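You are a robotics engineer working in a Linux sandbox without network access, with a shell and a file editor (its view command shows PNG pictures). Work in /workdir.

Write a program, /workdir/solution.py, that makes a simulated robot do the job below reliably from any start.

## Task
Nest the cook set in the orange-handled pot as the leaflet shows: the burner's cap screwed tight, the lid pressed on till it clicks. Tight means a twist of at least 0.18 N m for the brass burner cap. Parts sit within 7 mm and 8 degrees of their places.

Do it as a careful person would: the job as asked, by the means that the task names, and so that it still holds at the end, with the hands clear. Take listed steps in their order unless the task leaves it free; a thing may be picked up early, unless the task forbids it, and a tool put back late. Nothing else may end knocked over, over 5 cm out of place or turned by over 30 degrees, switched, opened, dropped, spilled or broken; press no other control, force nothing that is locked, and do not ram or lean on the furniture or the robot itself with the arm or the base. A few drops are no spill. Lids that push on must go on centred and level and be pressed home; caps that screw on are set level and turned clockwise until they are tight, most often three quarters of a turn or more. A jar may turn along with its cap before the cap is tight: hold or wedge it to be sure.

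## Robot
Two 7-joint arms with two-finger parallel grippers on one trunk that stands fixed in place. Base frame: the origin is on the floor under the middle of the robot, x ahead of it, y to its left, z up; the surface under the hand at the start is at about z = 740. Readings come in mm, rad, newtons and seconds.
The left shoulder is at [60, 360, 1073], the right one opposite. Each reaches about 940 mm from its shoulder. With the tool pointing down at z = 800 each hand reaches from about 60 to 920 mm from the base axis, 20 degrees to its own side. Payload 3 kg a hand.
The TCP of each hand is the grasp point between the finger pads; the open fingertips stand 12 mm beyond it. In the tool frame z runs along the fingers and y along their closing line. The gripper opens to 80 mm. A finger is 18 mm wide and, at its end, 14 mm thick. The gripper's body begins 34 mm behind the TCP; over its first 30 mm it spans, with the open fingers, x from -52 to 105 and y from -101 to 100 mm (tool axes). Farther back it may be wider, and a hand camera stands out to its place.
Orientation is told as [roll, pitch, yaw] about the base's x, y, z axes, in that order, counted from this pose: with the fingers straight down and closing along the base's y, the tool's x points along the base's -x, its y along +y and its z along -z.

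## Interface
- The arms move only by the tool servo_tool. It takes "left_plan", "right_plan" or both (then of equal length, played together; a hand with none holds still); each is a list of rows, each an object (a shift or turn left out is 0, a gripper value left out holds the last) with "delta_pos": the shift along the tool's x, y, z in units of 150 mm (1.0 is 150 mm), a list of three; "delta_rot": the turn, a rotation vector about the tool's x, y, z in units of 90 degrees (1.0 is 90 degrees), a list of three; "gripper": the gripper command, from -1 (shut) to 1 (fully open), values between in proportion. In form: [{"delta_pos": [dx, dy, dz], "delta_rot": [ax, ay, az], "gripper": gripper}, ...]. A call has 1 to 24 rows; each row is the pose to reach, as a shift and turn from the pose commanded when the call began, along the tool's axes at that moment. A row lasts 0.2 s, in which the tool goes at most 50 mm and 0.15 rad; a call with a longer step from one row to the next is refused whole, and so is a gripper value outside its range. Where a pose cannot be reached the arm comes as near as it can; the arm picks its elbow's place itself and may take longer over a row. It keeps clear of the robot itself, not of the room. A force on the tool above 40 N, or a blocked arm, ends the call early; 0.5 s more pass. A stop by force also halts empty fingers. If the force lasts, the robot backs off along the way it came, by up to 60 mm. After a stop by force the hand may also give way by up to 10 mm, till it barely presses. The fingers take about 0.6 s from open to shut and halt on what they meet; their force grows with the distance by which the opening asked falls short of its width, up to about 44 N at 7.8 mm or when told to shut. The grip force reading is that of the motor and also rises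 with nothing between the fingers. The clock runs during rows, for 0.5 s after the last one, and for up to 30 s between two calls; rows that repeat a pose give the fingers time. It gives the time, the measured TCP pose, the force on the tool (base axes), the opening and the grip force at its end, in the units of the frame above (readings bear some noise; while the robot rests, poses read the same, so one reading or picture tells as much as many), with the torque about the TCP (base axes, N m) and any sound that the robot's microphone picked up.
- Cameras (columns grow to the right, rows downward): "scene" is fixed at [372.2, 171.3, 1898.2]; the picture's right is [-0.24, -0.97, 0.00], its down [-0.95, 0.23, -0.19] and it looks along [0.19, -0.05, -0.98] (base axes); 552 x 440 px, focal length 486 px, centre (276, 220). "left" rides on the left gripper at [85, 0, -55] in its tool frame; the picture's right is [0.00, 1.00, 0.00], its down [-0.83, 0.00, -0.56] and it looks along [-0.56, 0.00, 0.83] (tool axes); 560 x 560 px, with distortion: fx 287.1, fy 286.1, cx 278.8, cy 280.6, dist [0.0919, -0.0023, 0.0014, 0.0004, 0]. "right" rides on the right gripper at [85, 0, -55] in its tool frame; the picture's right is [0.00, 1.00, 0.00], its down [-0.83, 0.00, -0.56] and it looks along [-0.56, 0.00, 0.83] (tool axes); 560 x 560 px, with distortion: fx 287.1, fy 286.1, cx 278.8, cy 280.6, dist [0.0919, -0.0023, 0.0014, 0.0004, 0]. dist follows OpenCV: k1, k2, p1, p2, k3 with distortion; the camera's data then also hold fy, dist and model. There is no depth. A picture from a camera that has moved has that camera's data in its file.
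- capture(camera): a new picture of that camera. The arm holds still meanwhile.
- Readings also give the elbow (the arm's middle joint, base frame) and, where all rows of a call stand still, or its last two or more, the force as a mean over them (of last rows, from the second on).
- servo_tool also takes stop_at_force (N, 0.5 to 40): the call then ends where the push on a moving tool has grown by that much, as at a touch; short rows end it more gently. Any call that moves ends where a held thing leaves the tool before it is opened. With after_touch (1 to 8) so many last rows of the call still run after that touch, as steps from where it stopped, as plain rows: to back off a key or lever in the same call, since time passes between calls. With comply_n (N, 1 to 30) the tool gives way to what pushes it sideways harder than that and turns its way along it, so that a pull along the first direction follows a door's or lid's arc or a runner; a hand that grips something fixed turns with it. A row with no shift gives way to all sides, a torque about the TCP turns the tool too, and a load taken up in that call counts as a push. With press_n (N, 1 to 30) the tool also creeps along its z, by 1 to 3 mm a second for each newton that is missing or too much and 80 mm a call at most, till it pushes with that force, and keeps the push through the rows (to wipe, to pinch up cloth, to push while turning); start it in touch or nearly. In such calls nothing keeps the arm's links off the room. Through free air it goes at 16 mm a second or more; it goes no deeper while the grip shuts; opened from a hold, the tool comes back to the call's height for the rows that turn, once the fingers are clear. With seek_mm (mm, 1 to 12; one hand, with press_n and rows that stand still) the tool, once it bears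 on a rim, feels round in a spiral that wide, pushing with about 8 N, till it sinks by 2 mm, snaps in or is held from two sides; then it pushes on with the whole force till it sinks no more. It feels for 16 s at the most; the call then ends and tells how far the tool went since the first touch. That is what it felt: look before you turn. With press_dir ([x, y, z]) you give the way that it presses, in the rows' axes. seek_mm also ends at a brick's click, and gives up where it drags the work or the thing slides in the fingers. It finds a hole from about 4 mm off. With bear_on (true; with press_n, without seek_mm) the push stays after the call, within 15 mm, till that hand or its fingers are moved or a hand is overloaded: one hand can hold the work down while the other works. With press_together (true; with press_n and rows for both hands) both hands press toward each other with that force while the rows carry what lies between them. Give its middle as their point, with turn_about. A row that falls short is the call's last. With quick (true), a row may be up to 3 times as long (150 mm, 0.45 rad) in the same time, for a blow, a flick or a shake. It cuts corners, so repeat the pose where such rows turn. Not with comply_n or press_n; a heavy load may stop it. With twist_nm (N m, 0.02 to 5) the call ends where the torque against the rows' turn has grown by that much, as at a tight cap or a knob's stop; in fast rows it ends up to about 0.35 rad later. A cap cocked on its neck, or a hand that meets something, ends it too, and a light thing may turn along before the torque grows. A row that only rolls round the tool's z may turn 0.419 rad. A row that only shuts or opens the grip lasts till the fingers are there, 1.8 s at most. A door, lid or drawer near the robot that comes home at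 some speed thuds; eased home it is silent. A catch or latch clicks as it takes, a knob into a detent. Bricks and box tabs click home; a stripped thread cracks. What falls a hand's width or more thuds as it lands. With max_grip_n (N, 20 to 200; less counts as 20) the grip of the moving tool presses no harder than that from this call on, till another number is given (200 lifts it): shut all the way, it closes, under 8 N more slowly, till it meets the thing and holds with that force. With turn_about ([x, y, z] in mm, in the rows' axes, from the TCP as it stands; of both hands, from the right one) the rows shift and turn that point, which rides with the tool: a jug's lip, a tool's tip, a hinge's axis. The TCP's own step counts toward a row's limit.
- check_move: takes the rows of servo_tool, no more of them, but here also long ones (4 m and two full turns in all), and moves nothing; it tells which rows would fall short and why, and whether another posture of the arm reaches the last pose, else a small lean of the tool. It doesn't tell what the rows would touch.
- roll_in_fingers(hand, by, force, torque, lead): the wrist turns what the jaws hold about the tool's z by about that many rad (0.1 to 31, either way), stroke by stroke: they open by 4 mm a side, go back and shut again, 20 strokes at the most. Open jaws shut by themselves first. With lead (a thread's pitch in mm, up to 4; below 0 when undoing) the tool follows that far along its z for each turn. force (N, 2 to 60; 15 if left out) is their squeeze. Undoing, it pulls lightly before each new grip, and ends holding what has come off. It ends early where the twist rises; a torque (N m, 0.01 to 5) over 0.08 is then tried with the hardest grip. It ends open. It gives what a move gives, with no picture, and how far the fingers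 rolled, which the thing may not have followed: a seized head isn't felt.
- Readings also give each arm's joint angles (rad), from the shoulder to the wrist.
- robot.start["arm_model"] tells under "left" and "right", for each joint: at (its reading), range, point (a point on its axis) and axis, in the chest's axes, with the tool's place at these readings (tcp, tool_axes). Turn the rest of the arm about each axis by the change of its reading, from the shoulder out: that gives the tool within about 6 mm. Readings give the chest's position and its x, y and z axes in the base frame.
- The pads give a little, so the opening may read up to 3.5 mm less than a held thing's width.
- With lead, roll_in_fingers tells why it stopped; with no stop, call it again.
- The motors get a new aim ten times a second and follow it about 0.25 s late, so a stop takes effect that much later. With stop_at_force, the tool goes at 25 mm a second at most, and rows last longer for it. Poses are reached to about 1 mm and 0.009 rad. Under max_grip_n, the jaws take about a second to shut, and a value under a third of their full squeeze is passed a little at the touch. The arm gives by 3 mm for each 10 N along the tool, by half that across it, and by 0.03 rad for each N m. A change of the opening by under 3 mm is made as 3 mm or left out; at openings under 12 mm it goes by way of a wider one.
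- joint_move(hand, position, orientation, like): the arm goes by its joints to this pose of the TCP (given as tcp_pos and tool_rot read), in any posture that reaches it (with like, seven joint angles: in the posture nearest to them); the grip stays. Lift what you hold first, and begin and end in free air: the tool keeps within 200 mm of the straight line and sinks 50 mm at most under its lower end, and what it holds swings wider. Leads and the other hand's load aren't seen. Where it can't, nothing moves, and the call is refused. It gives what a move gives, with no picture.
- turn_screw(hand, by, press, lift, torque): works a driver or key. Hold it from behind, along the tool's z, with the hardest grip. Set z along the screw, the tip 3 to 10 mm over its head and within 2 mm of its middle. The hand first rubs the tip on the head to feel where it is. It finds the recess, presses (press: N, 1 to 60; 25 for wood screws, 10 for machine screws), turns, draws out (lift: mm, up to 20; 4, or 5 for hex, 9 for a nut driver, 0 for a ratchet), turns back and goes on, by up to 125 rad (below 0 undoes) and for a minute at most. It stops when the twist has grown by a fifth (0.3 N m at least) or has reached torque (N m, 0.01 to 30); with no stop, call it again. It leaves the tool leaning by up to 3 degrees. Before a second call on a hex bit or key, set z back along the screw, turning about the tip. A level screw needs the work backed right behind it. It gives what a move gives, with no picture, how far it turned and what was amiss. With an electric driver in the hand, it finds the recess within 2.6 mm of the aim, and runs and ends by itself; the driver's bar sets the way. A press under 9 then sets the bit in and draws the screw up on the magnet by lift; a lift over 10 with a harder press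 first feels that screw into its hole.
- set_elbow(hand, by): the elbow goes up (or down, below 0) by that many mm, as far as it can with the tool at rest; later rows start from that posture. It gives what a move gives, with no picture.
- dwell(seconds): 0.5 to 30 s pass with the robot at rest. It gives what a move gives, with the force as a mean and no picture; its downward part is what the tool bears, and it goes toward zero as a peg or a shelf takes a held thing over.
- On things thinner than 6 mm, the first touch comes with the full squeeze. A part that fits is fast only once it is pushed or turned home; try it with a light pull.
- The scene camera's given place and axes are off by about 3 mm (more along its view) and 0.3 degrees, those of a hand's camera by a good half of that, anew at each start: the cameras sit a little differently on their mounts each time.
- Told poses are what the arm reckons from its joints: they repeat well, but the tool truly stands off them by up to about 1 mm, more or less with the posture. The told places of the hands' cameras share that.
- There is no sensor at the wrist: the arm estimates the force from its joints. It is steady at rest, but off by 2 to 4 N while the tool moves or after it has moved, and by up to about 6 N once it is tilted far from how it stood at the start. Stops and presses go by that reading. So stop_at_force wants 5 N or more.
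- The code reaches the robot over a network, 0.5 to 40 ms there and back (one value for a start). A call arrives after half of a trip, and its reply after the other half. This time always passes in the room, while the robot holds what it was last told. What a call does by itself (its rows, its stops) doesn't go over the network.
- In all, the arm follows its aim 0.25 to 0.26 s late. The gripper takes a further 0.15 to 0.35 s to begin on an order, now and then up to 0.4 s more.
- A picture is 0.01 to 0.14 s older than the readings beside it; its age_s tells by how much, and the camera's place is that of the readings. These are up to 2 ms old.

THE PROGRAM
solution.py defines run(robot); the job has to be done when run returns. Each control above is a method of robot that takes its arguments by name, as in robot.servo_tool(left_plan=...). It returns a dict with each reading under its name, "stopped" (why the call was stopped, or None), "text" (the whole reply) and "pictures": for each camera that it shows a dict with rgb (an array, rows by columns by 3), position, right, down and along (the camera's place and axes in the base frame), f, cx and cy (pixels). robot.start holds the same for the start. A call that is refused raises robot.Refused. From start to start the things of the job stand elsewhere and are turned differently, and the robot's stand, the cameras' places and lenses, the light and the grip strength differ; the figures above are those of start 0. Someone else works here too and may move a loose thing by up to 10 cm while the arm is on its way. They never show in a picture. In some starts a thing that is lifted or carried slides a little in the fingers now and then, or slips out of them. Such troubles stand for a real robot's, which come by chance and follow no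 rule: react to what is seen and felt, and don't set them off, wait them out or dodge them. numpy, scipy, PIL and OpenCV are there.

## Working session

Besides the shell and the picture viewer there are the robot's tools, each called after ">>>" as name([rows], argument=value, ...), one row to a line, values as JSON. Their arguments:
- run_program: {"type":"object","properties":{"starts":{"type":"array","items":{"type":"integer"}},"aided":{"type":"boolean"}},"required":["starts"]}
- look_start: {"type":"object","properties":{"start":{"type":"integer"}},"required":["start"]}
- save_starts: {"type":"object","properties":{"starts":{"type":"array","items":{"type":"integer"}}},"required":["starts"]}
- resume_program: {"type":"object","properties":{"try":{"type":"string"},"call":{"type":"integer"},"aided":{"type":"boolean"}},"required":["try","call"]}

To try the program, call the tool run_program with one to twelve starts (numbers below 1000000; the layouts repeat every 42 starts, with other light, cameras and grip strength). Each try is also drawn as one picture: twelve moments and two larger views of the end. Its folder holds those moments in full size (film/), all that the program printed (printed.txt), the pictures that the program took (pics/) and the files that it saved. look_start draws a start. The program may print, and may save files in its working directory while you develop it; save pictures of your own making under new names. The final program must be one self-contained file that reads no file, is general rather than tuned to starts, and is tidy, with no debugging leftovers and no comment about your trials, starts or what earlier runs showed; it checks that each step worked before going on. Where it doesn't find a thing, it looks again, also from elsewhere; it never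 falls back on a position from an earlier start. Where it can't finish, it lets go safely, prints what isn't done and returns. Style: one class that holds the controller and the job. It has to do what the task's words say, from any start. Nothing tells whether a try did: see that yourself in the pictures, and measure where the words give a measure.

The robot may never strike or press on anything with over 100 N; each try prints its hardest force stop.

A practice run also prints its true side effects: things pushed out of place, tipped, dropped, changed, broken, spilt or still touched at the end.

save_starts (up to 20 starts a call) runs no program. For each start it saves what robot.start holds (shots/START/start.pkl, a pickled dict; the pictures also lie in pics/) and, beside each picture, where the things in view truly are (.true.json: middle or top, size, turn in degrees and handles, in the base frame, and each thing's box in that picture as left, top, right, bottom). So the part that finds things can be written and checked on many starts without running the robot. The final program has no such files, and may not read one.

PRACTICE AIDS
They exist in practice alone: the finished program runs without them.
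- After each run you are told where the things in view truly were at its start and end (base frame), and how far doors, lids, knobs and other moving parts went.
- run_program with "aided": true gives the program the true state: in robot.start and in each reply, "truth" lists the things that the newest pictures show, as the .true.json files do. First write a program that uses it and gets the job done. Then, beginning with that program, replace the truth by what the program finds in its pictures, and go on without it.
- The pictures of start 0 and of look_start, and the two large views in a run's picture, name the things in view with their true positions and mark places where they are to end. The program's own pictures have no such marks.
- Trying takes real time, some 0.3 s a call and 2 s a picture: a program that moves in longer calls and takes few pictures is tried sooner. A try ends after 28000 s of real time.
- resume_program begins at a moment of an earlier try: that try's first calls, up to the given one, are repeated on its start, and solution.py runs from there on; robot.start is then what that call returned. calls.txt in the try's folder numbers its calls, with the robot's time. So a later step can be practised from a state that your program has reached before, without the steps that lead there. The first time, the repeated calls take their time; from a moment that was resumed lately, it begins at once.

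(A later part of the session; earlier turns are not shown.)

```bash
cd /workdir && sed -n 1003,1400p solution.py
```

```text
    def grasp(self, hand, grip, clearance):
        """Comes down the last stretch and shuts the fingers; tells whether they hold the part."""
        position, axes, width, bite = grip
        self.opening[hand] = min(width + clearance, WIDE)
        self.move(hand, position - (bite + 14) * axes[:, 2], axes, 15.0)
        if self.feel(hand, position, axes, 3.0) and np.linalg.norm(self.tool(hand)[0] - position) > 3:
            return False
        self.fingers(hand, 0.0)
        if self.holds(hand, width):
            return True
        self.loosen(hand)
        return False

    def loosen(self, hand):
        self.fingers(hand, np.clip(self.state[hand + "_finger_gap"] + 6.5, 13.0, WIDE))

    def pick(self, name):
        """Takes a part and lifts it; tells whether it can go straight to its place."""
        for _ in range(5):
            (hand, *way), direct, _ = self.plan_grip(name)
            position, axes, _, _ = self.grip_on(name, self.where[name], *way)
            self.tried.append(position + 30 * axes[:, 0])
            self.opening[hand] = WIDE
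            self.travel(hand, position - 110 * axes[:, 2], axes)
            far = self.glimpse(hand, name)
            if far and self.locate(far, name) > 20:
                continue
            position, axes, _, _ = self.grip_on(name, self.where[name], *way)
            self.move(hand, position - 60 * axes[:, 2], axes)
            near = self.glimpse(hand, name)
            if near and self.score(near, name, self.where[name], self.neighbours(name)) < 0.2:
                self.locate(near, name)
                continue
            if near:
                self.locate(far + near, name)
            grip = self.grip_on(name, self.where[name], *way)
            if self.grasp(hand, grip, self.clearance(name)):
                self.held = Load(hand, name, self.in_tool(self.where.pop(name), *self.tool(hand)), grip.width)
                self.under_way, self.tried = name, []
                self.rise(hand)
                return direct
            self.back_off(hand, 50.0)
        raise RuntimeError(f"the {name} could not be gripped")

    def turn_over(self):
        """Passes a part that is held upside down to the other hand, which takes it by its top."""
        giver, name, held, _ = self.held
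        taker, part, toward = OTHER[giver], PARTS[name], np.array([0.0, -SIDE[giver], 0.0])
        axes = attitude(-SIDE[giver] * np.pi / 2, lean_of(-toward)) @ turn(-lean_of(held.axis))
        self.travel(giver, np.array([560.0, 0.0, self.safe_height(axes)]) - axes @ held.foot, axes)
        self.untangle(taker, 0.2)
        self.see_load(self.look(giver))
        pose = self.load_pose()
        across = unit(np.cross(self.tool(giver)[1][:, 1], pose.axis))
        across *= np.copysign(1, across @ attitude(0.0, lean_of(toward))[:, 1])
        axes = np.column_stack([np.cross(pose.axis, across), across, -pose.axis])
        bite = part.bite - 1.5
        grip = Grip(pose.foot + (part.height - bite + TIP) * pose.axis, axes, part.width, bite)
        self.move(taker, grip.position + 110 * pose.axis, axes)
        taken = self.grasp(taker, grip, 22.0)
        if taken:
            self.held = Load(taker, name, self.in_tool(pose, *self.tool(taker)), grip.width)
            self.loosen(giver)
        self.back_off(giver if taken else taker, 90.0)
        if not taken:
            raise RuntimeError(f"the {name} could not be handed over")

    def release(self, pose):
        """Lets go of the held part, which is then about at this pose, and draws the hand back."""
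        hand, name, _, _ = self.held
        self.held, self.where[name] = None, pose
        self.loosen(hand)
        self.back_off(hand, 40.0)

    def set_down(self):
        """Puts the held part on the nearest good spot outside the pot."""
        hand, name, _, _ = self.held
        self.rise(hand)
        self.see_load(self.look(hand))
        spot, yaw = self.plan_spot(self.load_pose().foot)
        position, axes = self.carry_pose(name, self.held.pose, spot, yaw)
        self.travel(hand, position, axes)
        if self.feel(hand, position + 15 * UP, axes, 5.0):
            raise RuntimeError(f"something is in the way of the {name}")
        self.feel(hand, position - 8 * UP, axes)
        self.release(spot)

    def aim(self, name):
        """Carries the held part near its place and checks both in one picture; gives the tool's pose there."""
        hand, target = self.held.hand, self.place_of(name)
        yaw = self.plan_carry(hand, name, self.held.pose, target, PARTS)[1]
        self.travel(hand, *self.peek_pose(name, target, self.carry_pose(name, self.held.pose, target, yaw)[1]))
        view = self.look(hand)
        load = self.see_load(view)
        if load is None or -self.held.pose.axis[2] < np.cos(0.35):
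            raise RuntimeError(f"the {name} sits badly in the fingers")
        self.confirm(view, dict.fromkeys(["pot", self.guide_of(name)]), [(name, load)])
        return self.carry_pose(name, self.held.pose, self.place_of(name), yaw)

    def lower_vessel(self, hand, name, position, axes):
        """Lowers a vessel till the outer finger is just over the rims round it."""
        pot = self.where["pot"]
        rim = max(PARTS[other].seat + PARTS[other].height for other in self.nested
                  if PARTS[other].wall and PARTS[other].radius < PARTS[name].radius + 24)
        tips = (position + TIP * axes[:, 2] - pot.foot) @ pot.axis - 10 * abs(axes[:, 0] @ pot.axis)
        position = position + pot.axis * max(rim + 1.5 - tips, 0.0)
        self.feel(hand, position, axes, 3.0)
        if (self.tool(hand)[0] - position) @ pot.axis > 5:
            raise RuntimeError(f"the {name} caught on a rim")

    def lower_solid(self, hand, name, position, axes):
        """Lowers a part till it bears on its seat, feeling round for the seat if it stops short."""
        axis, slack = self.where["pot"].axis, {"burner": 10.0, "ring": 5.0}.get(name, 3.0)
        if not self.feel(hand, position + 16 * axis, axes, 5.0):
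            self.feel(hand, position - 7 * axis, axes, 1.5)
        if slack < (self.tool(hand)[0] - position) @ axis < 14:
            self.play(hand, [self.tool(hand)] * 4, press_n=8.0, seek_mm=3.0)
        if (self.tool(hand)[0] - position) @ axis > slack:
            raise RuntimeError(f"the {name} did not go down onto its seat")

    def press_lid(self, hand):
        """Presses the lid till it is heard to snap home, feeling round for the pot's mouth if it does not."""
        self.heard.clear()
        for force in (15.0, 23.0, 28.0, 33.0):
            if force > 25:
                self.press(hand, 0.0)
                self.play(hand, [self.tool(hand)] * 4, press_n=15.0, seek_mm=5.0)
            self.press(hand, force)
            clicked = any("snap" in sound or "click" in sound for sound in self.heard)
            if clicked and force > 20:
                self.undone.remove("press the lid home")
                break
        self.press(hand, 0.0)
        if not clicked:
            raise RuntimeError("the lid did not click")

    def put_in(self, name):
        if self.held.pose.axis[2] > 0.4:
            self.turn_over()
        hand = self.held.hand
        position, axes = self.aim(name)
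        self.travel(hand, position, axes)
        if PARTS[name].wall:
            self.lower_vessel(hand, name, position, axes)
        else:
            self.lower_solid(hand, name, position, axes)
        if name == "lid":
            self.press_lid(hand)
        self.release(self.place_of(name))

    def yaw_along(self, hand, way):
        """The handiest yaw over the pot at which the fingers close at right angles to this direction."""
        middle = self.mid_yaw(hand, self.where["pot"].foot)
        return middle + wrap(2 * (np.arctan2(way[1], way[0]) - middle)) / 2

    def nudge(self, hand, name):
        """Pushes a nested vessel back to the pot's axis, with the shut fingers inside its rim."""
        part, pose, offset = PARTS[name], self.where[name], self.off_axis(name)
        way = -unit(offset)
        axes = attitude(self.yaw_along(hand, np.cross(UP, way)), lean_of(pose.axis))
        depth = min([6.0] + [part.height - 2.0 - PARTS[other].height - (self.where[other].foot - pose.foot) @ pose.axis
                             for other in self.nested[self.nested.index(name) + 1:]])
        touch = np.sqrt((part.radius - part.wall) ** 2 - 9 ** 2) - 14
        contact = pose.foot + (part.height - depth + TIP) * pose.axis + touch * way
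        self.opening[hand] = 0.0
        self.travel(hand, contact - 3.5 * way, axes)
        self.move(hand, contact - 3.5 * way + 20 * pose.axis, axes)
        if not self.feel(hand, contact - 3.5 * way, axes, 4.0):
            self.feel(hand, contact - offset, axes, 1.5)
            self.move(hand, contact - offset - 2 * way + 10 * pose.axis, axes)
        self.rise(hand)

    def grasp_in_pot(self, hand, name, yaw):
        grip = self.grip_on(name, self.where[name], yaw, 1, 0.0)
        if np.linalg.norm(self.tool(hand)[0] - grip.position) > 45:
            self.travel(hand, grip.position, grip.axes)
        if not self.grasp(hand, grip, 5.5):
            raise RuntimeError(f"the fingers did not get round the {name}")

    def touch_top(self, hand, name, yaw, opening):
        """Sets the fingertips on top of a part; gives how much higher than expected that is."""
        pose, axes = self.where[name], attitude(yaw)
        top = pose.foot + max(np.sign(pose.axis[2]), 0) * PARTS[name].height * pose.axis + TIP * UP
        self.opening[hand] = opening
        self.travel(hand, top, axes)
        self.move(hand, top + 12 * UP, axes, 15.0)
        if not self.feel(hand, top - 10 * UP, axes, 1.5):
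            raise RuntimeError(f"the {name} is not under the fingers")
        return self.tool(hand)[0][2] - top[2]

    def drag(self, hand, name):
        """Draws a part that has fallen against the bowl's wall to the middle, where the fingers fit round it."""
        offset = self.off_axis(name)
        self.touch_top(hand, name, self.yaw_along(hand, offset), 18.0)
        self.press(hand, 8.0)
        position, axes = self.tool(hand)
        self.move(hand, position - offset, axes, 3.0)
        self.press(hand, 0.0)
        self.back_off(hand, 30.0)
        self.where[name] = Pose(self.where[name].foot - offset, self.where[name].axis)

    def slide(self, hand, name):
        """Moves the burner back to the pot's axis, holding it by its topmost part."""
        offset = self.off_axis(name)
        self.grasp_in_pot(hand, name, self.yaw_along(hand, offset - self.off_axis("orange bowl")))
        position, axes = self.tool(hand)
        self.move(hand, position - offset - 1.5 * axes[:, 2], axes, 1.5)
        self.move(hand, position - offset, axes)
        self.loosen(hand)
        self.back_off(hand, 30.0)

    def twist(self, hand, angle, lead):
        """Turns the cap clockwise, following its thread; gives how far the hand sank."""
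        position, axes = self.tool(hand)
        self.play(hand, [(position + axes[:, 2] * lead * by / (2 * np.pi), axes @ turn(UP * by))
                         for by in np.linspace(0, angle, int(angle / 0.145) + 2)[1:]])
        return (self.tool(hand)[0] - position) @ axes[:, 2]

    def resists(self, hand):
        """Turns the cap a little from rest; tells whether that took the twist of a tight one."""
        position, axes = self.tool(hand)
        path = [(position, axes @ turn(UP * 0.07 * max(k, 0))) for k in range(-2, 7)]
        return "torque" in str(self.play(hand, path, twist_nm=TIGHT))

    def screw_stroke(self, hand):
        """Turns the cap as far as the wrist goes, pressing so that the burner stays; tells whether it is down."""
        pot = self.where["pot"]
        self.grasp_in_pot(hand, "cap", self.mid_yaw(hand, pot.foot) + 2.55)
        self.press(hand, 9.0)
        for angle in (1.7, 1.7, 1.7):
            sink = self.twist(hand, angle, PITCH)
            self.sunk, self.turned = self.sunk + sink, self.turned + angle
            down = self.turned > THREAD and self.sunk > 3.5 and sink < 0.3
            if down:
                break
        self.press(hand, 0.0)
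        height = PARTS["cap"].seat - min(self.sunk, THREAD * PITCH / (2 * np.pi))
        position = self.tool(hand)[0]
        self.where["cap"] = Pose(position + (height - (position - pot.foot) @ pot.axis) * pot.axis, pot.axis)
        self.loosen(hand)
        self.back_off(hand, 22.0)
        return down

    # ------------------------------------------------------------------- the job

    def hand_at_pot(self):
        """The hand that is over the pot already, else the one that reaches it best."""
        pot = self.where["pot"].foot
        return min(SIDE, key=lambda hand: np.linalg.norm(pot - SHOULDER[hand])
                   - 300 * (np.linalg.norm((pot - self.tool(hand)[0])[:2]) < 100))

    def ready_pot(self):
        """Sees to it that the pot stands flat and firm, in reach of both arms."""
        for attempt in range(3):
            self.look_into_pot(self.hand_at_pot())
            pot = self.where["pot"]
            reach = max(np.linalg.norm((pot.foot - shoulder)[:2]) for shoulder in SHOULDER.values())
            firm = tilt_of(pot) < 0.01 and not -80 < self.board_margin(pot.foot) < 17
            if firm and reach < 785 and (attempt or self.hindrance(pot) < 0.6):
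                return
            self.pick("pot")
            self.set_down()
        raise RuntimeError("the pot does not stand firm")

    def lies_in_place(self, name):
        """Whether a part is in its place already, as it may be after a mishap."""
        if name == "lid":
            return "press the lid home" not in self.undone
        if name in ("cap", "ring") or not self.over_pot(name):
            return False
        pose = self.where[name]
        if name == "burner" and abs(pose.axis[2]) > 0.97 and 6 < np.linalg.norm(self.off_axis(name)) < 35:
            self.drag(self.hand_at_pot(), name)
        near = np.linalg.norm(self.where[name].foot - self.place_of(name).foot) < 14
        return near and self.seated(self.hand_at_pot(), name)

    def nest(self, name):
        """Brings a part to its place, by way of a handier spot where it cannot be gripped straight."""
        if not self.lies_in_place(name):
            for _ in range(3):
                if self.pick(name):
                    break
                self.set_down()
            else:
                raise RuntimeError(f"the {name} cannot be brought into reach")
            self.put_in(name)
            if not self.seated(self.hand_at_pot(), name):
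                raise RuntimeError(f"the {name} does not sit in its place")
        self.nested.append(name)

    def true_up(self):
        """Measures what shows of the nest, and centres what has drifted while it can still be reached."""
        hand = self.hand_at_pot()
        shown = [name for name in self.nested[1:] if PARTS[name].wall]
        shown += [name for name in self.nested if not PARTS[name].wall][-1:]
        for attempt in range(6):
            self.confirm(self.look_into_pot(hand), shown)
            strays = [name for name in shown if np.linalg.norm(self.off_axis(name)) > (
                3.5 if PARTS[name].radius > 60 else 7.0 if "windshield" in shown else 2.3)]
            if not strays or attempt == 5:
                return
            if PARTS[strays[0]].wall:
                self.nudge(hand, strays[0])
            else:
                self.slide(hand, strays[0])

    def run_cap_down(self):
        """Turns the cap till it has sunk along its thread and sinks no more."""
        hand = self.hand_at_pot()
        self.confirm(self.look_into_pot(hand), ["cap"])
        while not self.screw_stroke(hand):
            if self.turned > 2.5 * THREAD:
                raise RuntimeError("the cap does not run down its thread")

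    def tighten_cap(self):
        """Twists the cap home with the fingertips pressed on its top, which also holds the burner, and tests it."""
        hand = self.hand_at_pot()
        self.true_up()
        if self.touch_top(hand, "cap", self.mid_yaw(hand, self.where["cap"].foot) + 1.8, 32.0) > 2.5:
            self.back_off(hand, 22.0)
            self.screw_stroke(hand)
            raise RuntimeError("the cap was not yet down")
        self.press(hand, 28.0)
        self.twist(hand, 0.55, 0.0)
        tight = any(self.resists(hand) for _ in range(6))
        self.press(hand, 0.0)
        self.back_off(hand, 22.0)
        if not tight:
            raise RuntimeError("the cap does not feel tight")
        self.undone.remove("tighten the cap")

    def persist(self, step, *arguments):
        """Does a step, putting things in order and looking round anew after each mishap."""
        for attempt in range(5):
            try:
                if attempt:
                    self.let_go()
                    self.survey()
                return step(*arguments)
            except (RuntimeError, self.robot.Refused) as error:
                trouble = error
                print("Trouble:", trouble)
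        raise RuntimeError(trouble)

    def let_go(self):
        """Puts down what is held, on a free spot or else on what is under it, and lifts both hands clear."""
        try:
            if self.held:
                self.set_down()
        except RuntimeError:
            if self.held:
                position, axes = self.tool(self.held.hand)
                self.feel(self.held.hand, np.append(position[:2], TABLE_Z), axes, 5.0)
                self.release(self.load_pose())
        for hand in SIDE:
            self.rise(hand)
            self.opening[hand] = WIDE

    def withdraw(self):
        self.let_go()
        for hand in SIDE:
            self.park(hand)

    def fill(self):
        """Nests the parts that are still out, in the order of the leaflet."""
        for name in list(PARTS)[len(self.nested):]:
            self.persist(self.nest, name)
            if name == "cap":
                self.persist(self.run_cap_down)
                self.persist(self.tighten_cap)
            if name != "lid":
                self.persist(self.true_up)

    def work(self):
        try:
            self.persist(self.survey)
            self.persist(self.ready_pot)
            for hand in SIDE:
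                self.persist(self.calibrate, hand)
            self.fill()
        except (RuntimeError, self.robot.Refused) as trouble:
            print("Giving up:", trouble)
        for _ in range(3):
            try:
                self.withdraw()
                break
            except (RuntimeError, self.robot.Refused) as trouble:
                print("Trouble:", trouble)
        undone = self.undone + [f"nest the {name}" for name in PARTS if name not in self.nested]
        undone += [f"centre the {name}" for name in self.nested if name in self.where
                   and np.linalg.norm(self.off_axis(name)) > 7]
        print("Not done: " + ", ".join(undone) if undone else "The set is nested, the cap tight and the lid home.")

def run(robot):
    CookSet(robot).work()
```

```bash
cd /workdir && cat -A src/z_run.py | head; printf '\n\ndef run(robot):\n    CookSet(robot).work()\n' > src/z_run.py && dev/build.sh final && tail -8 solution.py && cp solution.py dev/final_a.py; python3 -m pyflakes solution.py 2>&1 | head
```

```text
$
def run(robot):$
    CookSet(robot).work()$
1398 solution.py
        undone = self.undone + [f"nest the {name}" for name in PARTS if name not in self.nested]
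        undone += [f"centre the {name}" for name in self.nested if name in self.where
                   and np.linalg.norm(self.off_axis(name)) > 7]
        print("Not done: " + ", ".join(undone) if undone else "The set is nested, the cap tight and the lid home.")


def run(robot):
    CookSet(robot).work()
python3.13: No module named pyflakes
```

>>> run_program(starts=[120,121,122,123,124,125,126,127,128,129,130,131])

```text
start 120: the program ran to its end; ended at 634 s after 334 calls; force stops 0; side effects: none; picture: runs/040_start120/film.png
truly, at the start (base frame, mm): orange-handled pot middle [646.0, -24.0, 795.0], turned 174.0 degrees; bright inner pot middle [661.0, 179.0, 790.0], turned -89.0 degrees; green camp bowl middle [663.0, -196.0, 786.0], turned -89.0 degrees; orange camp bowl middle [804.0, 263.0, 782.0], turned 87.0 degrees; brass spirit burner middle [779.0, -110.0, 774.0], turned 102.0 degrees; black simmer ring middle [838.0, 33.0, 761.0], turned 49.0 degrees; red windshield middle [579.0, 319.0, 779.0], turned -6.0 degrees; brass burner cap middle [818.0, -223.0, 761.0], turned -89.0 degrees; cook set lid middle [660.0, -386.0, 769.0], turned 102.0 degrees; cook set board middle [719.0, -10.0, 747.0], turned -89.0 degrees
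truly, at the end (base frame, mm): orange-handled pot middle [646.0, -23.0, 795.0], turned 174.0 degrees; bright inner pot middle [644.0, -26.0, 793.0], turned -104.0 degrees; green camp bowl middle [645.0, -26.0, 793.0], turned -80.0 degrees; orange camp bowl middle [646.0, -26.0, 793.0], turned 57.0 degrees; brass spirit burner middle [646.0, -27.0, 790.0], turned -22.0 degrees; black simmer ring middle [645.0, -26.0, 809.0], turned -36.0 degrees; red windshield middle [647.0, -27.0, 795.0], turned -31.0 degrees; brass burner cap middle [646.0, -27.0, 807.0], turned 4.0 degrees; cook set lid middle [646.0, -26.0, 843.0], turned 104.0 degrees; green hiking shorts middle [579.0, -693.0, 773.0], its own corners (two of the hem, then the upper outer ends) [[531.0, -683.0, 741.0], [537.0, -800.0, 741.0], [646.0, -814.0, 745.0], [672.0, -665.0, 743.0]], the middle of its top edge [600.0, -769.0, 741.0], 19% lying open
The set is nested, the cap tight and the lid home.

start 121: the program ran to its end; ended at 643 s after 325 calls; force stops 0; side effects: none; picture: runs/040_start121/film.png
truly, at the start (base frame, mm): orange-handled pot middle [530.0, -30.0, 795.0], turned 77.0 degrees; bright inner pot middle [578.0, 165.0, 790.0], turned 153.0 degrees; green camp bowl middle [582.0, -205.0, 786.0], turned -92.0 degrees; orange camp bowl middle [785.0, 363.0, 782.0], turned -6.0 degrees; brass spirit burner middle [723.0, -36.0, 774.0], turned 59.0 degrees; black simmer ring middle [748.0, 89.0, 761.0], turned -92.0 degrees; red windshield middle [634.0, 433.0, 776.0], turned 136.0 degrees; brass burner cap middle [780.0, -183.0, 761.0], turned 88.0 degrees; cook set lid middle [594.0, -431.0, 769.0], turned -159.0 degrees; cook set board middle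 [649.0, -22.0, 747.0], turned -92.0 degrees
truly, at the end (base frame, mm): orange-handled pot middle [530.0, -30.0, 795.0], turned 76.0 degrees; bright inner pot middle [526.0, -29.0, 793.0], turned 138.0 degrees; green camp bowl middle [526.0, -28.0, 793.0], turned -80.0 degrees; orange camp bowl middle [526.0, -29.0, 793.0], turned -48.0 degrees; brass spirit burner middle [525.0, -30.0, 790.0], turned -47.0 degrees; black simmer ring middle [525.0, -29.0, 809.0], turned -126.0 degrees; red windshield middle [528.0, -31.0, 795.0], turned 83.0 degrees; brass burner cap middle [525.0, -30.0, 807.0], turned 166.0 degrees; cook set lid middle [527.0, -30.0, 843.0], turned -146.0 degrees; green hiking shorts middle [529.0, -692.0, 773.0], its own corners (two of the hem, then the upper outer ends) [[482.0, -682.0, 741.0], [487.0, -799.0, 741.0], [596.0, -814.0, 745.0], [622.0, -665.0, 743.0]], the middle of its top edge [551.0, -769.0, 741.0], 19% lying open
Trouble: the burner slipped out of the fingers
The set is nested, the cap tight and the lid home.

start 122: the program ran to its end; ended at 621 s after 348 calls; force stops 0; side effects: none; picture: runs/040_start122/film.png
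truly, at the start (base frame, mm): orange-handled pot middle [651.0, 137.0, 795.0], turned 13.0 degrees; bright inner pot middle [603.0, 344.0, 790.0], turned -13.0 degrees; green camp bowl middle [560.0, -97.0, 786.0], turned -175.0 degrees; orange camp bowl middle [837.0, 515.0, 782.0], turned 172.0 degrees; brass spirit burner middle [803.0, -17.0, 774.0], turned 104.0 degrees; black simmer ring middle [787.0, 323.0, 761.0], turned -67.0 degrees; red windshield middle [654.0, 522.0, 779.0], turned -40.0 degrees; brass burner cap middle [795.0, 104.0, 761.0], turned 174.0 degrees; cook set lid middle [660.0, -260.0, 769.0], turned -88.0 degrees; cook set board middle [698.0, 130.0, 747.0], turned -90.0 degrees
truly, at the end (base frame, mm): orange-handled pot middle [650.0, 138.0, 795.0], turned 12.0 degrees; bright inner pot middle [651.0, 141.0, 793.0], turned -28.0 degrees; green camp bowl middle [651.0, 141.0, 793.0], turned -168.0 degrees; orange camp bowl middle [650.0, 140.0, 793.0], turned 134.0 degrees; brass spirit burner middle [650.0, 140.0, 790.0], turned -27.0 degrees; black simmer ring middle [651.0, 140.0, 809.0], turned -80.0 degrees; red windshield middle [652.0, 141.0, 795.0], turned -71.0 degrees; brass burner cap middle [650.0, 140.0, 807.0], turned -120.0 degrees; cook set lid middle [649.0, 141.0, 843.0], turned -1.0 degrees; green hiking shorts middle [579.0, -542.0, 773.0], its own corners (two of the hem, then the upper outer ends) [[531.0, -532.0, 741.0], [537.0, -649.0, 741.0], [646.0, -664.0, 745.0], [672.0, -515.0, 743.0]], the middle of its top edge [601.0, -619.0, 741.0], 19% lying open
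The set is nested, the cap tight and the lid home.

start 123: the program ran to its end; ended at 792 s after 421 calls; force stops 0; side effects: none; picture: runs/040_start123/film.png
truly, at the start (base frame, mm): orange-handled pot middle [520.0, -162.0, 795.0], turned 23.0 degrees; bright inner pot middle [524.0, 83.0, 790.0], turned 75.0 degrees; green camp bowl middle [601.0, -344.0, 786.0], turned -89.0 degrees; orange camp bowl middle [747.0, 281.0, 782.0], turned -78.0 degrees; brass spirit burner middle [730.0, -64.0, 774.0], turned 166.0 degrees; black simmer ring middle [717.0, 28.0, 761.0], turned 82.0 degrees; red windshield middle [528.0, 288.0, 774.0], turned -151.0 degrees; brass burner cap middle [759.0, -151.0, 761.0], turned -126.0 degrees; cook set lid middle [743.0, -539.0, 769.0], turned 76.0 degrees; cook set board middle [657.0, -158.0, 747.0], turned -89.0 degrees; cook set leaflet middle [937.0, -78.0, 873.0], turned -88.0 degrees
truly, at the end (base frame, mm): orange-handled pot middle [542.0, -158.0, 795.0], turned 21.0 degrees; bright inner pot middle [539.0, -154.0, 793.0], turned 59.0 degrees; green camp bowl middle [541.0, -155.0, 793.0], turned -86.0 degrees; orange camp bowl middle [542.0, -156.0, 793.0], turned -127.0 degrees; brass spirit burner middle [540.0, -156.0, 790.0], turned 56.0 degrees; black simmer ring middle [539.0, -156.0, 809.0], turned 66.0 degrees; red windshield middle [541.0, -156.0, 795.0], turned 141.0 degrees; brass burner cap middle [540.0, -156.0, 807.0], turned -50.0 degrees; cook set lid middle [540.0, -155.0, 843.0], turned 83.0 degrees
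Trouble: the burner slipped out of the fingers
Trouble: the burner slipped out of the fingers
The set is nested, the cap tight and the lid home.

start 124: the program ran to its end; ended at 596 s after 314 calls; force stops 0; side effects: none; picture: runs/040_start124/film.png
truly, at the start (base frame, mm): orange-handled pot middle [633.0, -46.0, 795.0], turned -85.0 degrees; bright inner pot middle [643.0, 170.0, 790.0], turned -81.0 degrees; green camp bowl middle [651.0, -258.0, 786.0], turned 68.0 degrees; orange camp bowl middle [865.0, 276.0, 782.0], turned -81.0 degrees; brass spirit burner middle [774.0, 112.0, 774.0], turned 163.0 degrees; black simmer ring middle [868.0, 126.0, 761.0], turned 137.0 degrees; red windshield middle [635.0, 405.0, 774.0], turned 94.0 degrees; brass burner cap middle [819.0, -255.0, 761.0], turned 52.0 degrees; cook set lid middle [705.0, -449.0, 769.0], turned 108.0 degrees; cook set board middle [763.0, -35.0, 747.0], turned -90.0 degrees
truly, at the end (base frame, mm): orange-handled pot middle [635.0, -45.0, 795.0], turned -86.0 degrees; bright inner pot middle [635.0, -45.0, 793.0], turned -94.0 degrees; green camp bowl middle [637.0, -45.0, 793.0], turned 80.0 degrees; orange camp bowl middle [638.0, -45.0, 793.0], turned -114.0 degrees; brass spirit burner middle [638.0, -46.0, 790.0], turned -65.0 degrees; black simmer ring middle [639.0, -46.0, 809.0], turned -172.0 degrees; red windshield middle [636.0, -45.0, 795.0], turned 51.0 degrees; brass burner cap middle [638.0, -46.0, 807.0], turned 50.0 degrees; cook set lid middle [638.0, -45.0, 843.0], turned 122.0 degrees
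The set is nested, the cap tight and the lid home.

start 125: the program ran to its end; ended at 679 s after 355 calls; force stops 0; side effects: none; picture: runs/040_start125/film.png
truly, at the start (base frame, mm): orange-handled pot middle [459.0, -120.0, 790.0], turned -80.0 degrees; bright inner pot middle [539.0, 114.0, 790.0], turned -156.0 degrees; green camp bowl middle [595.0, -307.0, 786.0], turned -87.0 degrees; orange camp bowl middle [698.0, 322.0, 782.0], turned -147.0 degrees; brass spirit burner middle [766.0, -206.0, 774.0], turned -54.0 degrees; black simmer ring middle [699.0, -34.0, 761.0], turned 122.0 degrees; red windshield middle [537.0, 284.0, 779.0], turned -16.0 degrees; brass burner cap middle [770.0, -307.0, 761.0], turned 134.0 degrees; cook set lid middle [606.0, -519.0, 769.0], turned -130.0 degrees; cook set board middle [645.0, -119.0, 747.0], turned -87.0 degrees
truly, at the end (base frame, mm): orange-handled pot middle [395.0, -137.0, 780.0], turned -73.0 degrees; bright inner pot middle [398.0, -136.0, 778.0], turned 176.0 degrees; green camp bowl middle [397.0, -135.0, 778.0], turned -68.0 degrees; orange camp bowl middle [396.0, -136.0, 778.0], turned 145.0 degrees; brass spirit burner middle [396.0, -136.0, 775.0], turned -94.0 degrees; black simmer ring middle [395.0, -136.0, 794.0], turned 133.0 degrees; red windshield middle [399.0, -137.0, 780.0], turned -59.0 degrees; brass burner cap middle [396.0, -136.0, 792.0], turned -78.0 degrees; cook set lid middle [398.0, -136.0, 828.0], turned -128.0 degrees
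The set is nested, the cap tight and the lid home.

start 126: the program ran to its end; ended at 683 s after 375 calls; force stops 0; side effects: none; picture: runs/040_start126/film.png
truly, at the start (base frame, mm): orange-handled pot middle [584.0, 68.0, 795.0], turned 16.0 degrees; bright inner pot middle [571.0, 255.0, 790.0], turned -96.0 degrees; green camp bowl middle [603.0, -140.0, 786.0], turned -173.0 degrees; orange camp bowl middle [864.0, 387.0, 779.0], turned 21.0 degrees; brass spirit burner middle [830.0, -13.0, 774.0], turned -143.0 degrees; black simmer ring middle [799.0, 186.0, 761.0], turned -89.0 degrees; red windshield middle [566.0, 422.0, 779.0], turned 63.0 degrees; brass burner cap middle [818.0, -132.0, 761.0], turned -154.0 degrees; cook set lid middle [777.0, -350.0, 769.0], turned 80.0 degrees; cook set board middle [705.0, 70.0, 747.0], turned -89.0 degrees
truly, at the end (base frame, mm): orange-handled pot middle [583.0, 68.0, 795.0], turned 16.0 degrees; bright inner pot middle [582.0, 70.0, 793.0], turned -109.0 degrees; green camp bowl middle [582.0, 71.0, 793.0], turned -162.0 degrees; orange camp bowl middle [582.0, 70.0, 793.0], turned -2.0 degrees; brass spirit burner middle [581.0, 70.0, 790.0], turned 74.0 degrees; black simmer ring middle [582.0, 70.0, 809.0], turned -92.0 degrees; red windshield middle [583.0, 71.0, 795.0], turned 31.0 degrees; brass burner cap middle [581.0, 70.0, 807.0], turned -96.0 degrees; cook set lid middle [582.0, 71.0, 843.0], turned 89.0 degrees; green hiking shorts middle [579.0, -643.0, 773.0], its own corners (two of the hem, then the upper outer ends) [[531.0, -633.0, 741.0], [537.0, -750.0, 741.0], [646.0, -764.0, 745.0], [672.0, -615.0, 743.0]], the middle of its top edge [600.0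, -719.0, 741.0], 19% lying open
The set is nested, the cap tight and the lid home.

start 127: the program ran to its end; ended at 617 s after 334 calls; force stops 0; side effects: none; picture: runs/040_start127/film.png
truly, at the start (base frame, mm): orange-handled pot middle [622.0, 62.0, 795.0], turned -95.0 degrees; bright inner pot middle [569.0, 250.0, 790.0], turned 165.0 degrees; green camp bowl middle [606.0, -124.0, 786.0], turned 59.0 degrees; orange camp bowl middle [818.0, 385.0, 782.0], turned -114.0 degrees; brass spirit burner middle [813.0, 105.0, 774.0], turned -51.0 degrees; black simmer ring middle [807.0, 215.0, 761.0], turned 147.0 degrees; red windshield middle [556.0, 437.0, 777.0], turned 125.0 degrees; brass burner cap middle [815.0, -165.0, 761.0], turned -89.0 degrees; cook set lid middle [733.0, -381.0, 769.0], turned -53.0 degrees; cook set board middle [718.0, 49.0, 747.0], turned -89.0 degrees
truly, at the end (base frame, mm): orange-handled pot middle [623.0, 62.0, 795.0], turned -96.0 degrees; bright inner pot middle [624.0, 62.0, 793.0], turned 149.0 degrees; green camp bowl middle [623.0, 61.0, 793.0], turned 71.0 degrees; orange camp bowl middle [625.0, 61.0, 793.0], turned -148.0 degrees; brass spirit burner middle [626.0, 62.0, 790.0], turned 50.0 degrees; black simmer ring middle [626.0, 62.0, 809.0], turned 135.0 degrees; red windshield middle [623.0, 63.0, 795.0], turned 93.0 degrees; brass burner cap middle [626.0, 62.0, 807.0], turned -87.0 degrees; cook set lid middle [626.0, 62.0, 843.0], turned -53.0 degrees; green hiking shorts middle [579.0, -643.0, 773.0], its own corners (two of the hem, then the upper outer ends) [[531.0, -633.0, 741.0], [537.0, -750.0, 741.0], [646.0, -764.0, 745.0], [672.0, -615.0, 743.0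]], the middle of its top edge [600.0, -719.0, 741.0], 19% lying open
The set is nested, the cap tight and the lid home.

start 128: the program ran to its end; ended at 537 s after 295 calls; force stops 0; side effects: none; picture: runs/040_start128/film.png
truly, at the start (base frame, mm): orange-handled pot middle [605.0, 95.0, 795.0], turned -171.0 degrees; bright inner pot middle [575.0, 281.0, 790.0], turned -17.0 degrees; green camp bowl middle [597.0, -87.0, 786.0], turned -91.0 degrees; orange camp bowl middle [738.0, 547.0, 779.0], turned 158.0 degrees; brass spirit burner middle [770.0, 28.0, 774.0], turned -25.0 degrees; black simmer ring middle [786.0, 295.0, 761.0], turned 139.0 degrees; red windshield middle [582.0, 514.0, 779.0], turned 27.0 degrees; brass burner cap middle [728.0, -104.0, 761.0], turned -76.0 degrees; cook set lid middle [714.0, -343.0, 769.0], turned 166.0 degrees; cook set board middle [660.0, 96.0, 747.0], turned -91.0 degrees; cook set leaflet middle [946.0, 57.0, 873.0], turned -90.0 degrees
truly, at the end (base frame, mm): orange-handled pot middle [604.0, 95.0, 795.0], turned -171.0 degrees; bright inner pot middle [603.0, 92.0, 793.0], turned -32.0 degrees; green camp bowl middle [603.0, 92.0, 793.0], turned -86.0 degrees; orange camp bowl middle [605.0, 92.0, 793.0], turned 105.0 degrees; brass spirit burner middle [606.0, 90.0, 790.0], turned -49.0 degrees; black simmer ring middle [605.0, 91.0, 809.0], turned 130.0 degrees; red windshield middle [605.0, 91.0, 795.0], turned -13.0 degrees; brass burner cap middle [606.0, 90.0, 807.0], turned 101.0 degrees; cook set lid middle [605.0, 91.0, 843.0], turned -160.0 degrees; green hiking shorts middle [529.0, -593.0, 773.0], its own corners (two of the hem, then the upper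 outer ends) [[481.0, -583.0, 741.0], [487.0, -700.0, 741.0], [596.0, -714.0, 745.0], [622.0, -565.0, 743.0]], the middle of its top edge [550.0, -669.0, 741.0], 19% lying open
The set is nested, the cap tight and the lid home.

start 129: the program ran to its end; ended at 752 s after 381 calls; force stops 0; side effects: none; picture: runs/040_start129/film.png
truly, at the start (base frame, mm): orange-handled pot middle [735.0, 26.0, 795.0], turned -90.0 degrees; bright inner pot middle [639.0, 207.0, 790.0], turned -78.0 degrees; green camp bowl middle [700.0, -150.0, 786.0], turned -124.0 degrees; orange camp bowl middle [831.0, 440.0, 782.0], turned 26.0 degrees; brass spirit burner middle [840.0, 223.0, 774.0], turned 10.0 degrees; black simmer ring middle [883.0, 104.0, 761.0], turned -116.0 degrees; red windshield middle [625.0, 455.0, 774.0], turned 117.0 degrees; brass burner cap middle [872.0, -92.0, 761.0], turned 104.0 degrees; cook set lid middle [819.0, -378.0, 769.0], turned 95.0 degrees; cook set board middle [768.0, 26.0, 747.0], turned -90.0 degrees
truly, at the end (base frame, mm): orange-handled pot middle [700.0, 19.0, 795.0], turned -90.0 degrees; bright inner pot middle [700.0, 18.0, 793.0], turned -88.0 degrees; green camp bowl middle [700.0, 19.0, 793.0], turned -119.0 degrees; orange camp bowl middle [702.0, 19.0, 793.0], turned -11.0 degrees; brass spirit burner middle [701.0, 15.0, 790.0], turned -136.0 degrees; black simmer ring middle [702.0, 16.0, 809.0], turned 149.0 degrees; red windshield middle [703.0, 18.0, 795.0], turned 75.0 degrees; brass burner cap middle [701.0, 15.0, 807.0], turned 130.0 degrees; cook set lid middle [703.0, 19.0, 843.0], turned 132.0 degrees; green hiking shorts middle [629.0, -642.0, 773.0], its own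 corners (two of the hem, then the upper outer ends) [[582.0, -632.0, 741.0], [587.0, -749.0, 741.0], [696.0, -764.0, 745.0], [722.0, -615.0, 743.0]], the middle of its top edge [651.0, -719.0, 741.0], 19% lying open
Trouble: the pot slipped out of the fingers
The set is nested, the cap tight and the lid home.

start 130: the program ran to its end; ended at 605 s after 313 calls; force stops 0; side effects: none; picture: runs/040_start130/film.png
truly, at the start (base frame, mm): orange-handled pot middle [577.0, 46.0, 795.0], turned 116.0 degrees; bright inner pot middle [541.0, 243.0, 790.0], turned 174.0 degrees; green camp bowl middle [532.0, -278.0, 786.0], turned -3.0 degrees; orange camp bowl middle [714.0, 422.0, 782.0], turned -104.0 degrees; brass spirit burner middle [771.0, -89.0, 774.0], turned 157.0 degrees; black simmer ring middle [760.0, 40.0, 761.0], turned -97.0 degrees; red windshield middle [501.0, 402.0, 777.0], turned 110.0 degrees; brass burner cap middle [710.0, -187.0, 761.0], turned -46.0 degrees; cook set lid middle [728.0, -410.0, 769.0], turned 17.0 degrees; cook set board middle [658.0, 11.0, 747.0], turned -91.0 degrees; cook set leaflet middle [932.0, 104.0, 873.0], turned -91.0 degrees
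truly, at the end (base frame, mm): orange-handled pot middle [578.0, 48.0, 795.0], turned 115.0 degrees; bright inner pot middle [572.0, 45.0, 793.0], turned 160.0 degrees; green camp bowl middle [574.0, 46.0, 793.0], turned 17.0 degrees; orange camp bowl middle [574.0, 45.0, 793.0], turned -147.0 degrees; brass spirit burner middle [574.0, 44.0, 790.0], turned -28.0 degrees; black simmer ring middle [574.0, 43.0, 809.0], turned -112.0 degrees; red windshield middle [576.0, 44.0, 795.0], turned 78.0 degrees; brass burner cap middle [574.0, 44.0, 807.0], turned -41.0 degrees; cook set lid middle [575.0, 46.0, 843.0], turned 30.0 degrees; green hiking shorts middle [529.0, -693.0, 773.0], its own corners (two of the hem, then the upper outer ends) [[481.0, -683.0, 741.0], [487.0, -800.0, 741.0], [596.0, -814.0, 745.0], [622.0, -665.0, 743.0]], the middle of its top edge [550.0, -769.0, 741.0], 19% lying open
The set is nested, the cap tight and the lid home.

start 131: the program ran to its end; ended at 590 s after 326 calls; force stops 0; side effects: none; picture: runs/040_start131/film.png
truly, at the start (base frame, mm): orange-handled pot middle [566.0, -9.0, 795.0], turned -122.0 degrees; bright inner pot middle [613.0, 180.0, 790.0], turned -90.0 degrees; green camp bowl middle [581.0, -211.0, 786.0], turned 89.0 degrees; orange camp bowl middle [735.0, 362.0, 782.0], turned 135.0 degrees; brass spirit burner middle [740.0, 91.0, 774.0], turned -28.0 degrees; black simmer ring middle [755.0, 201.0, 761.0], turned -100.0 degrees; red windshield middle [524.0, 351.0, 779.0], turned 21.0 degrees; brass burner cap middle [782.0, -227.0, 761.0], turned -11.0 degrees; cook set lid middle [674.0, -402.0, 769.0], turned -105.0 degrees; cook set board middle [668.0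, -10.0, 747.0], turned -90.0 degrees
truly, at the end (base frame, mm): orange-handled pot middle [566.0, -9.0, 795.0], turned -123.0 degrees; bright inner pot middle [567.0, -10.0, 793.0], turned -109.0 degrees; green camp bowl middle [568.0, -11.0, 793.0], turned 102.0 degrees; orange camp bowl middle [568.0, -10.0, 793.0], turned 94.0 degrees; brass spirit burner middle [568.0, -10.0, 790.0], turned 114.0 degrees; black simmer ring middle [569.0, -10.0, 809.0], turned -101.0 degrees; red windshield middle [569.0, -11.0, 795.0], turned -9.0 degrees; brass burner cap middle [568.0, -10.0, 807.0], turned -32.0 degrees; cook set lid middle [569.0, -11.0, 843.0], turned -97.0 degrees; green hiking shorts middle [529.0, -693.0, 773.0], its own corners (two of the hem, then the upper outer ends) [[481.0, -683.0, 741.0], [487.0, -800.0, 741.0], [596.0, -814.0, 745.0], [622.0, -665.0, 743.0]], the middle of its top edge [550.0, -769.0, 741.0], 19% lying open
The set is nested, the cap tight and the lid home.
```

View /workdir/runs/040_start123/film.png

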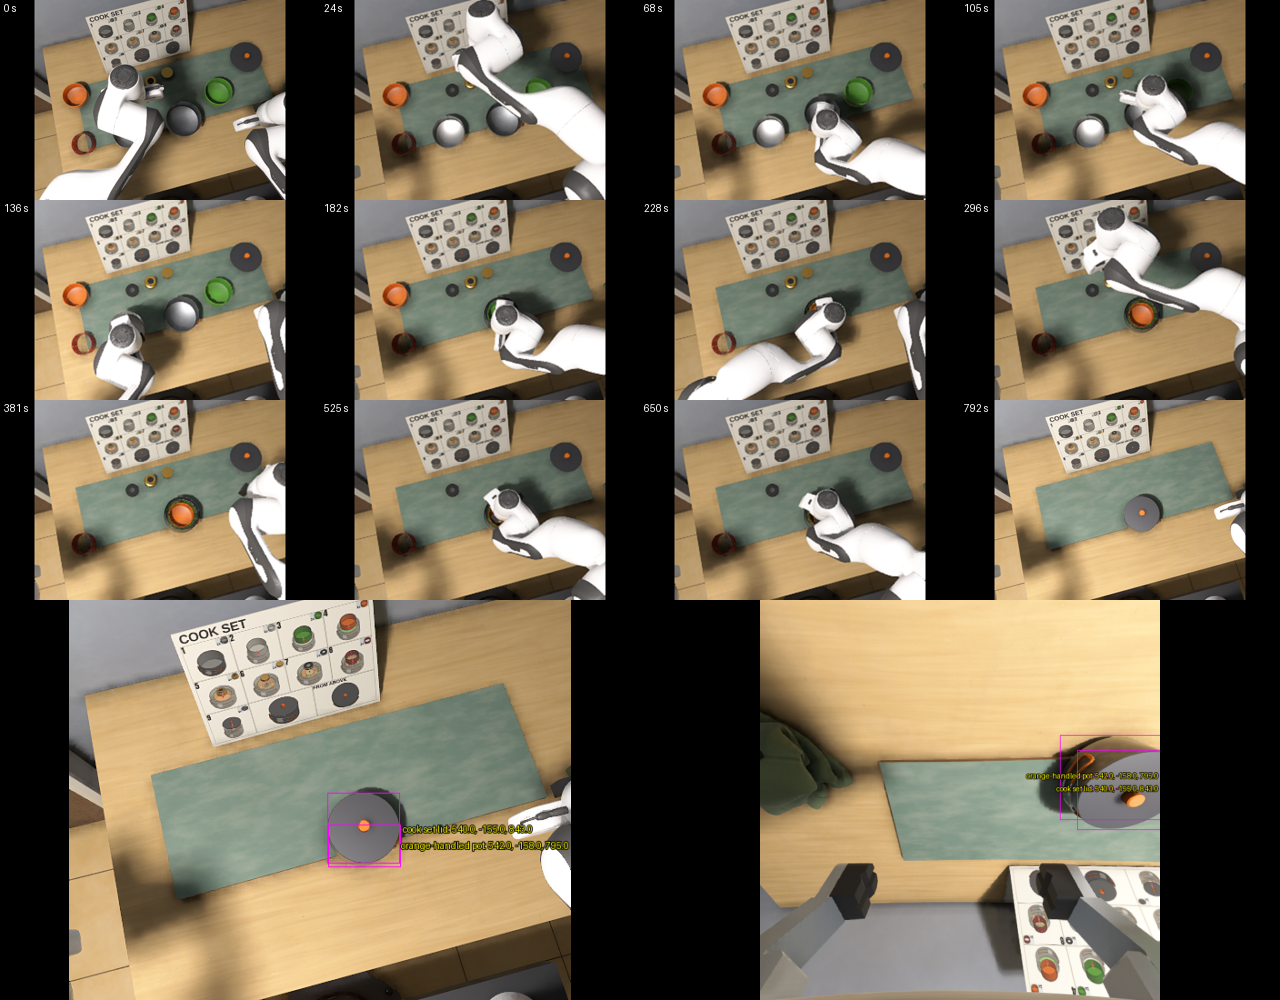

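```bash
cd /workdir; ls runs/040_start123 runs/040_start123/film; cat runs/040_start123/printed.txt; head -5 runs/040_start123/calls.txt
```

```text
runs/040_start123:
calls.txt
film
film.png
pics
printed.txt
solution.py

runs/040_start123/film:
00_0s.png
01_24s.png
02_68s.png
03_105s.png
04_136s.png
05_182s.png
06_228s.png
07_296s.png
08_381s.png
09_525s.png
10_650s.png
11_792s.png
Trouble: the burner slipped out of the fingers
Trouble: the burner slipped out of the fingers
The set is nested, the cap tight and the lid home.
1 1.6 s servo_tool
2 5.3 s servo_tool
3 5.3 s capture
4 7.6 s servo_tool
5 7.6 s capture
```

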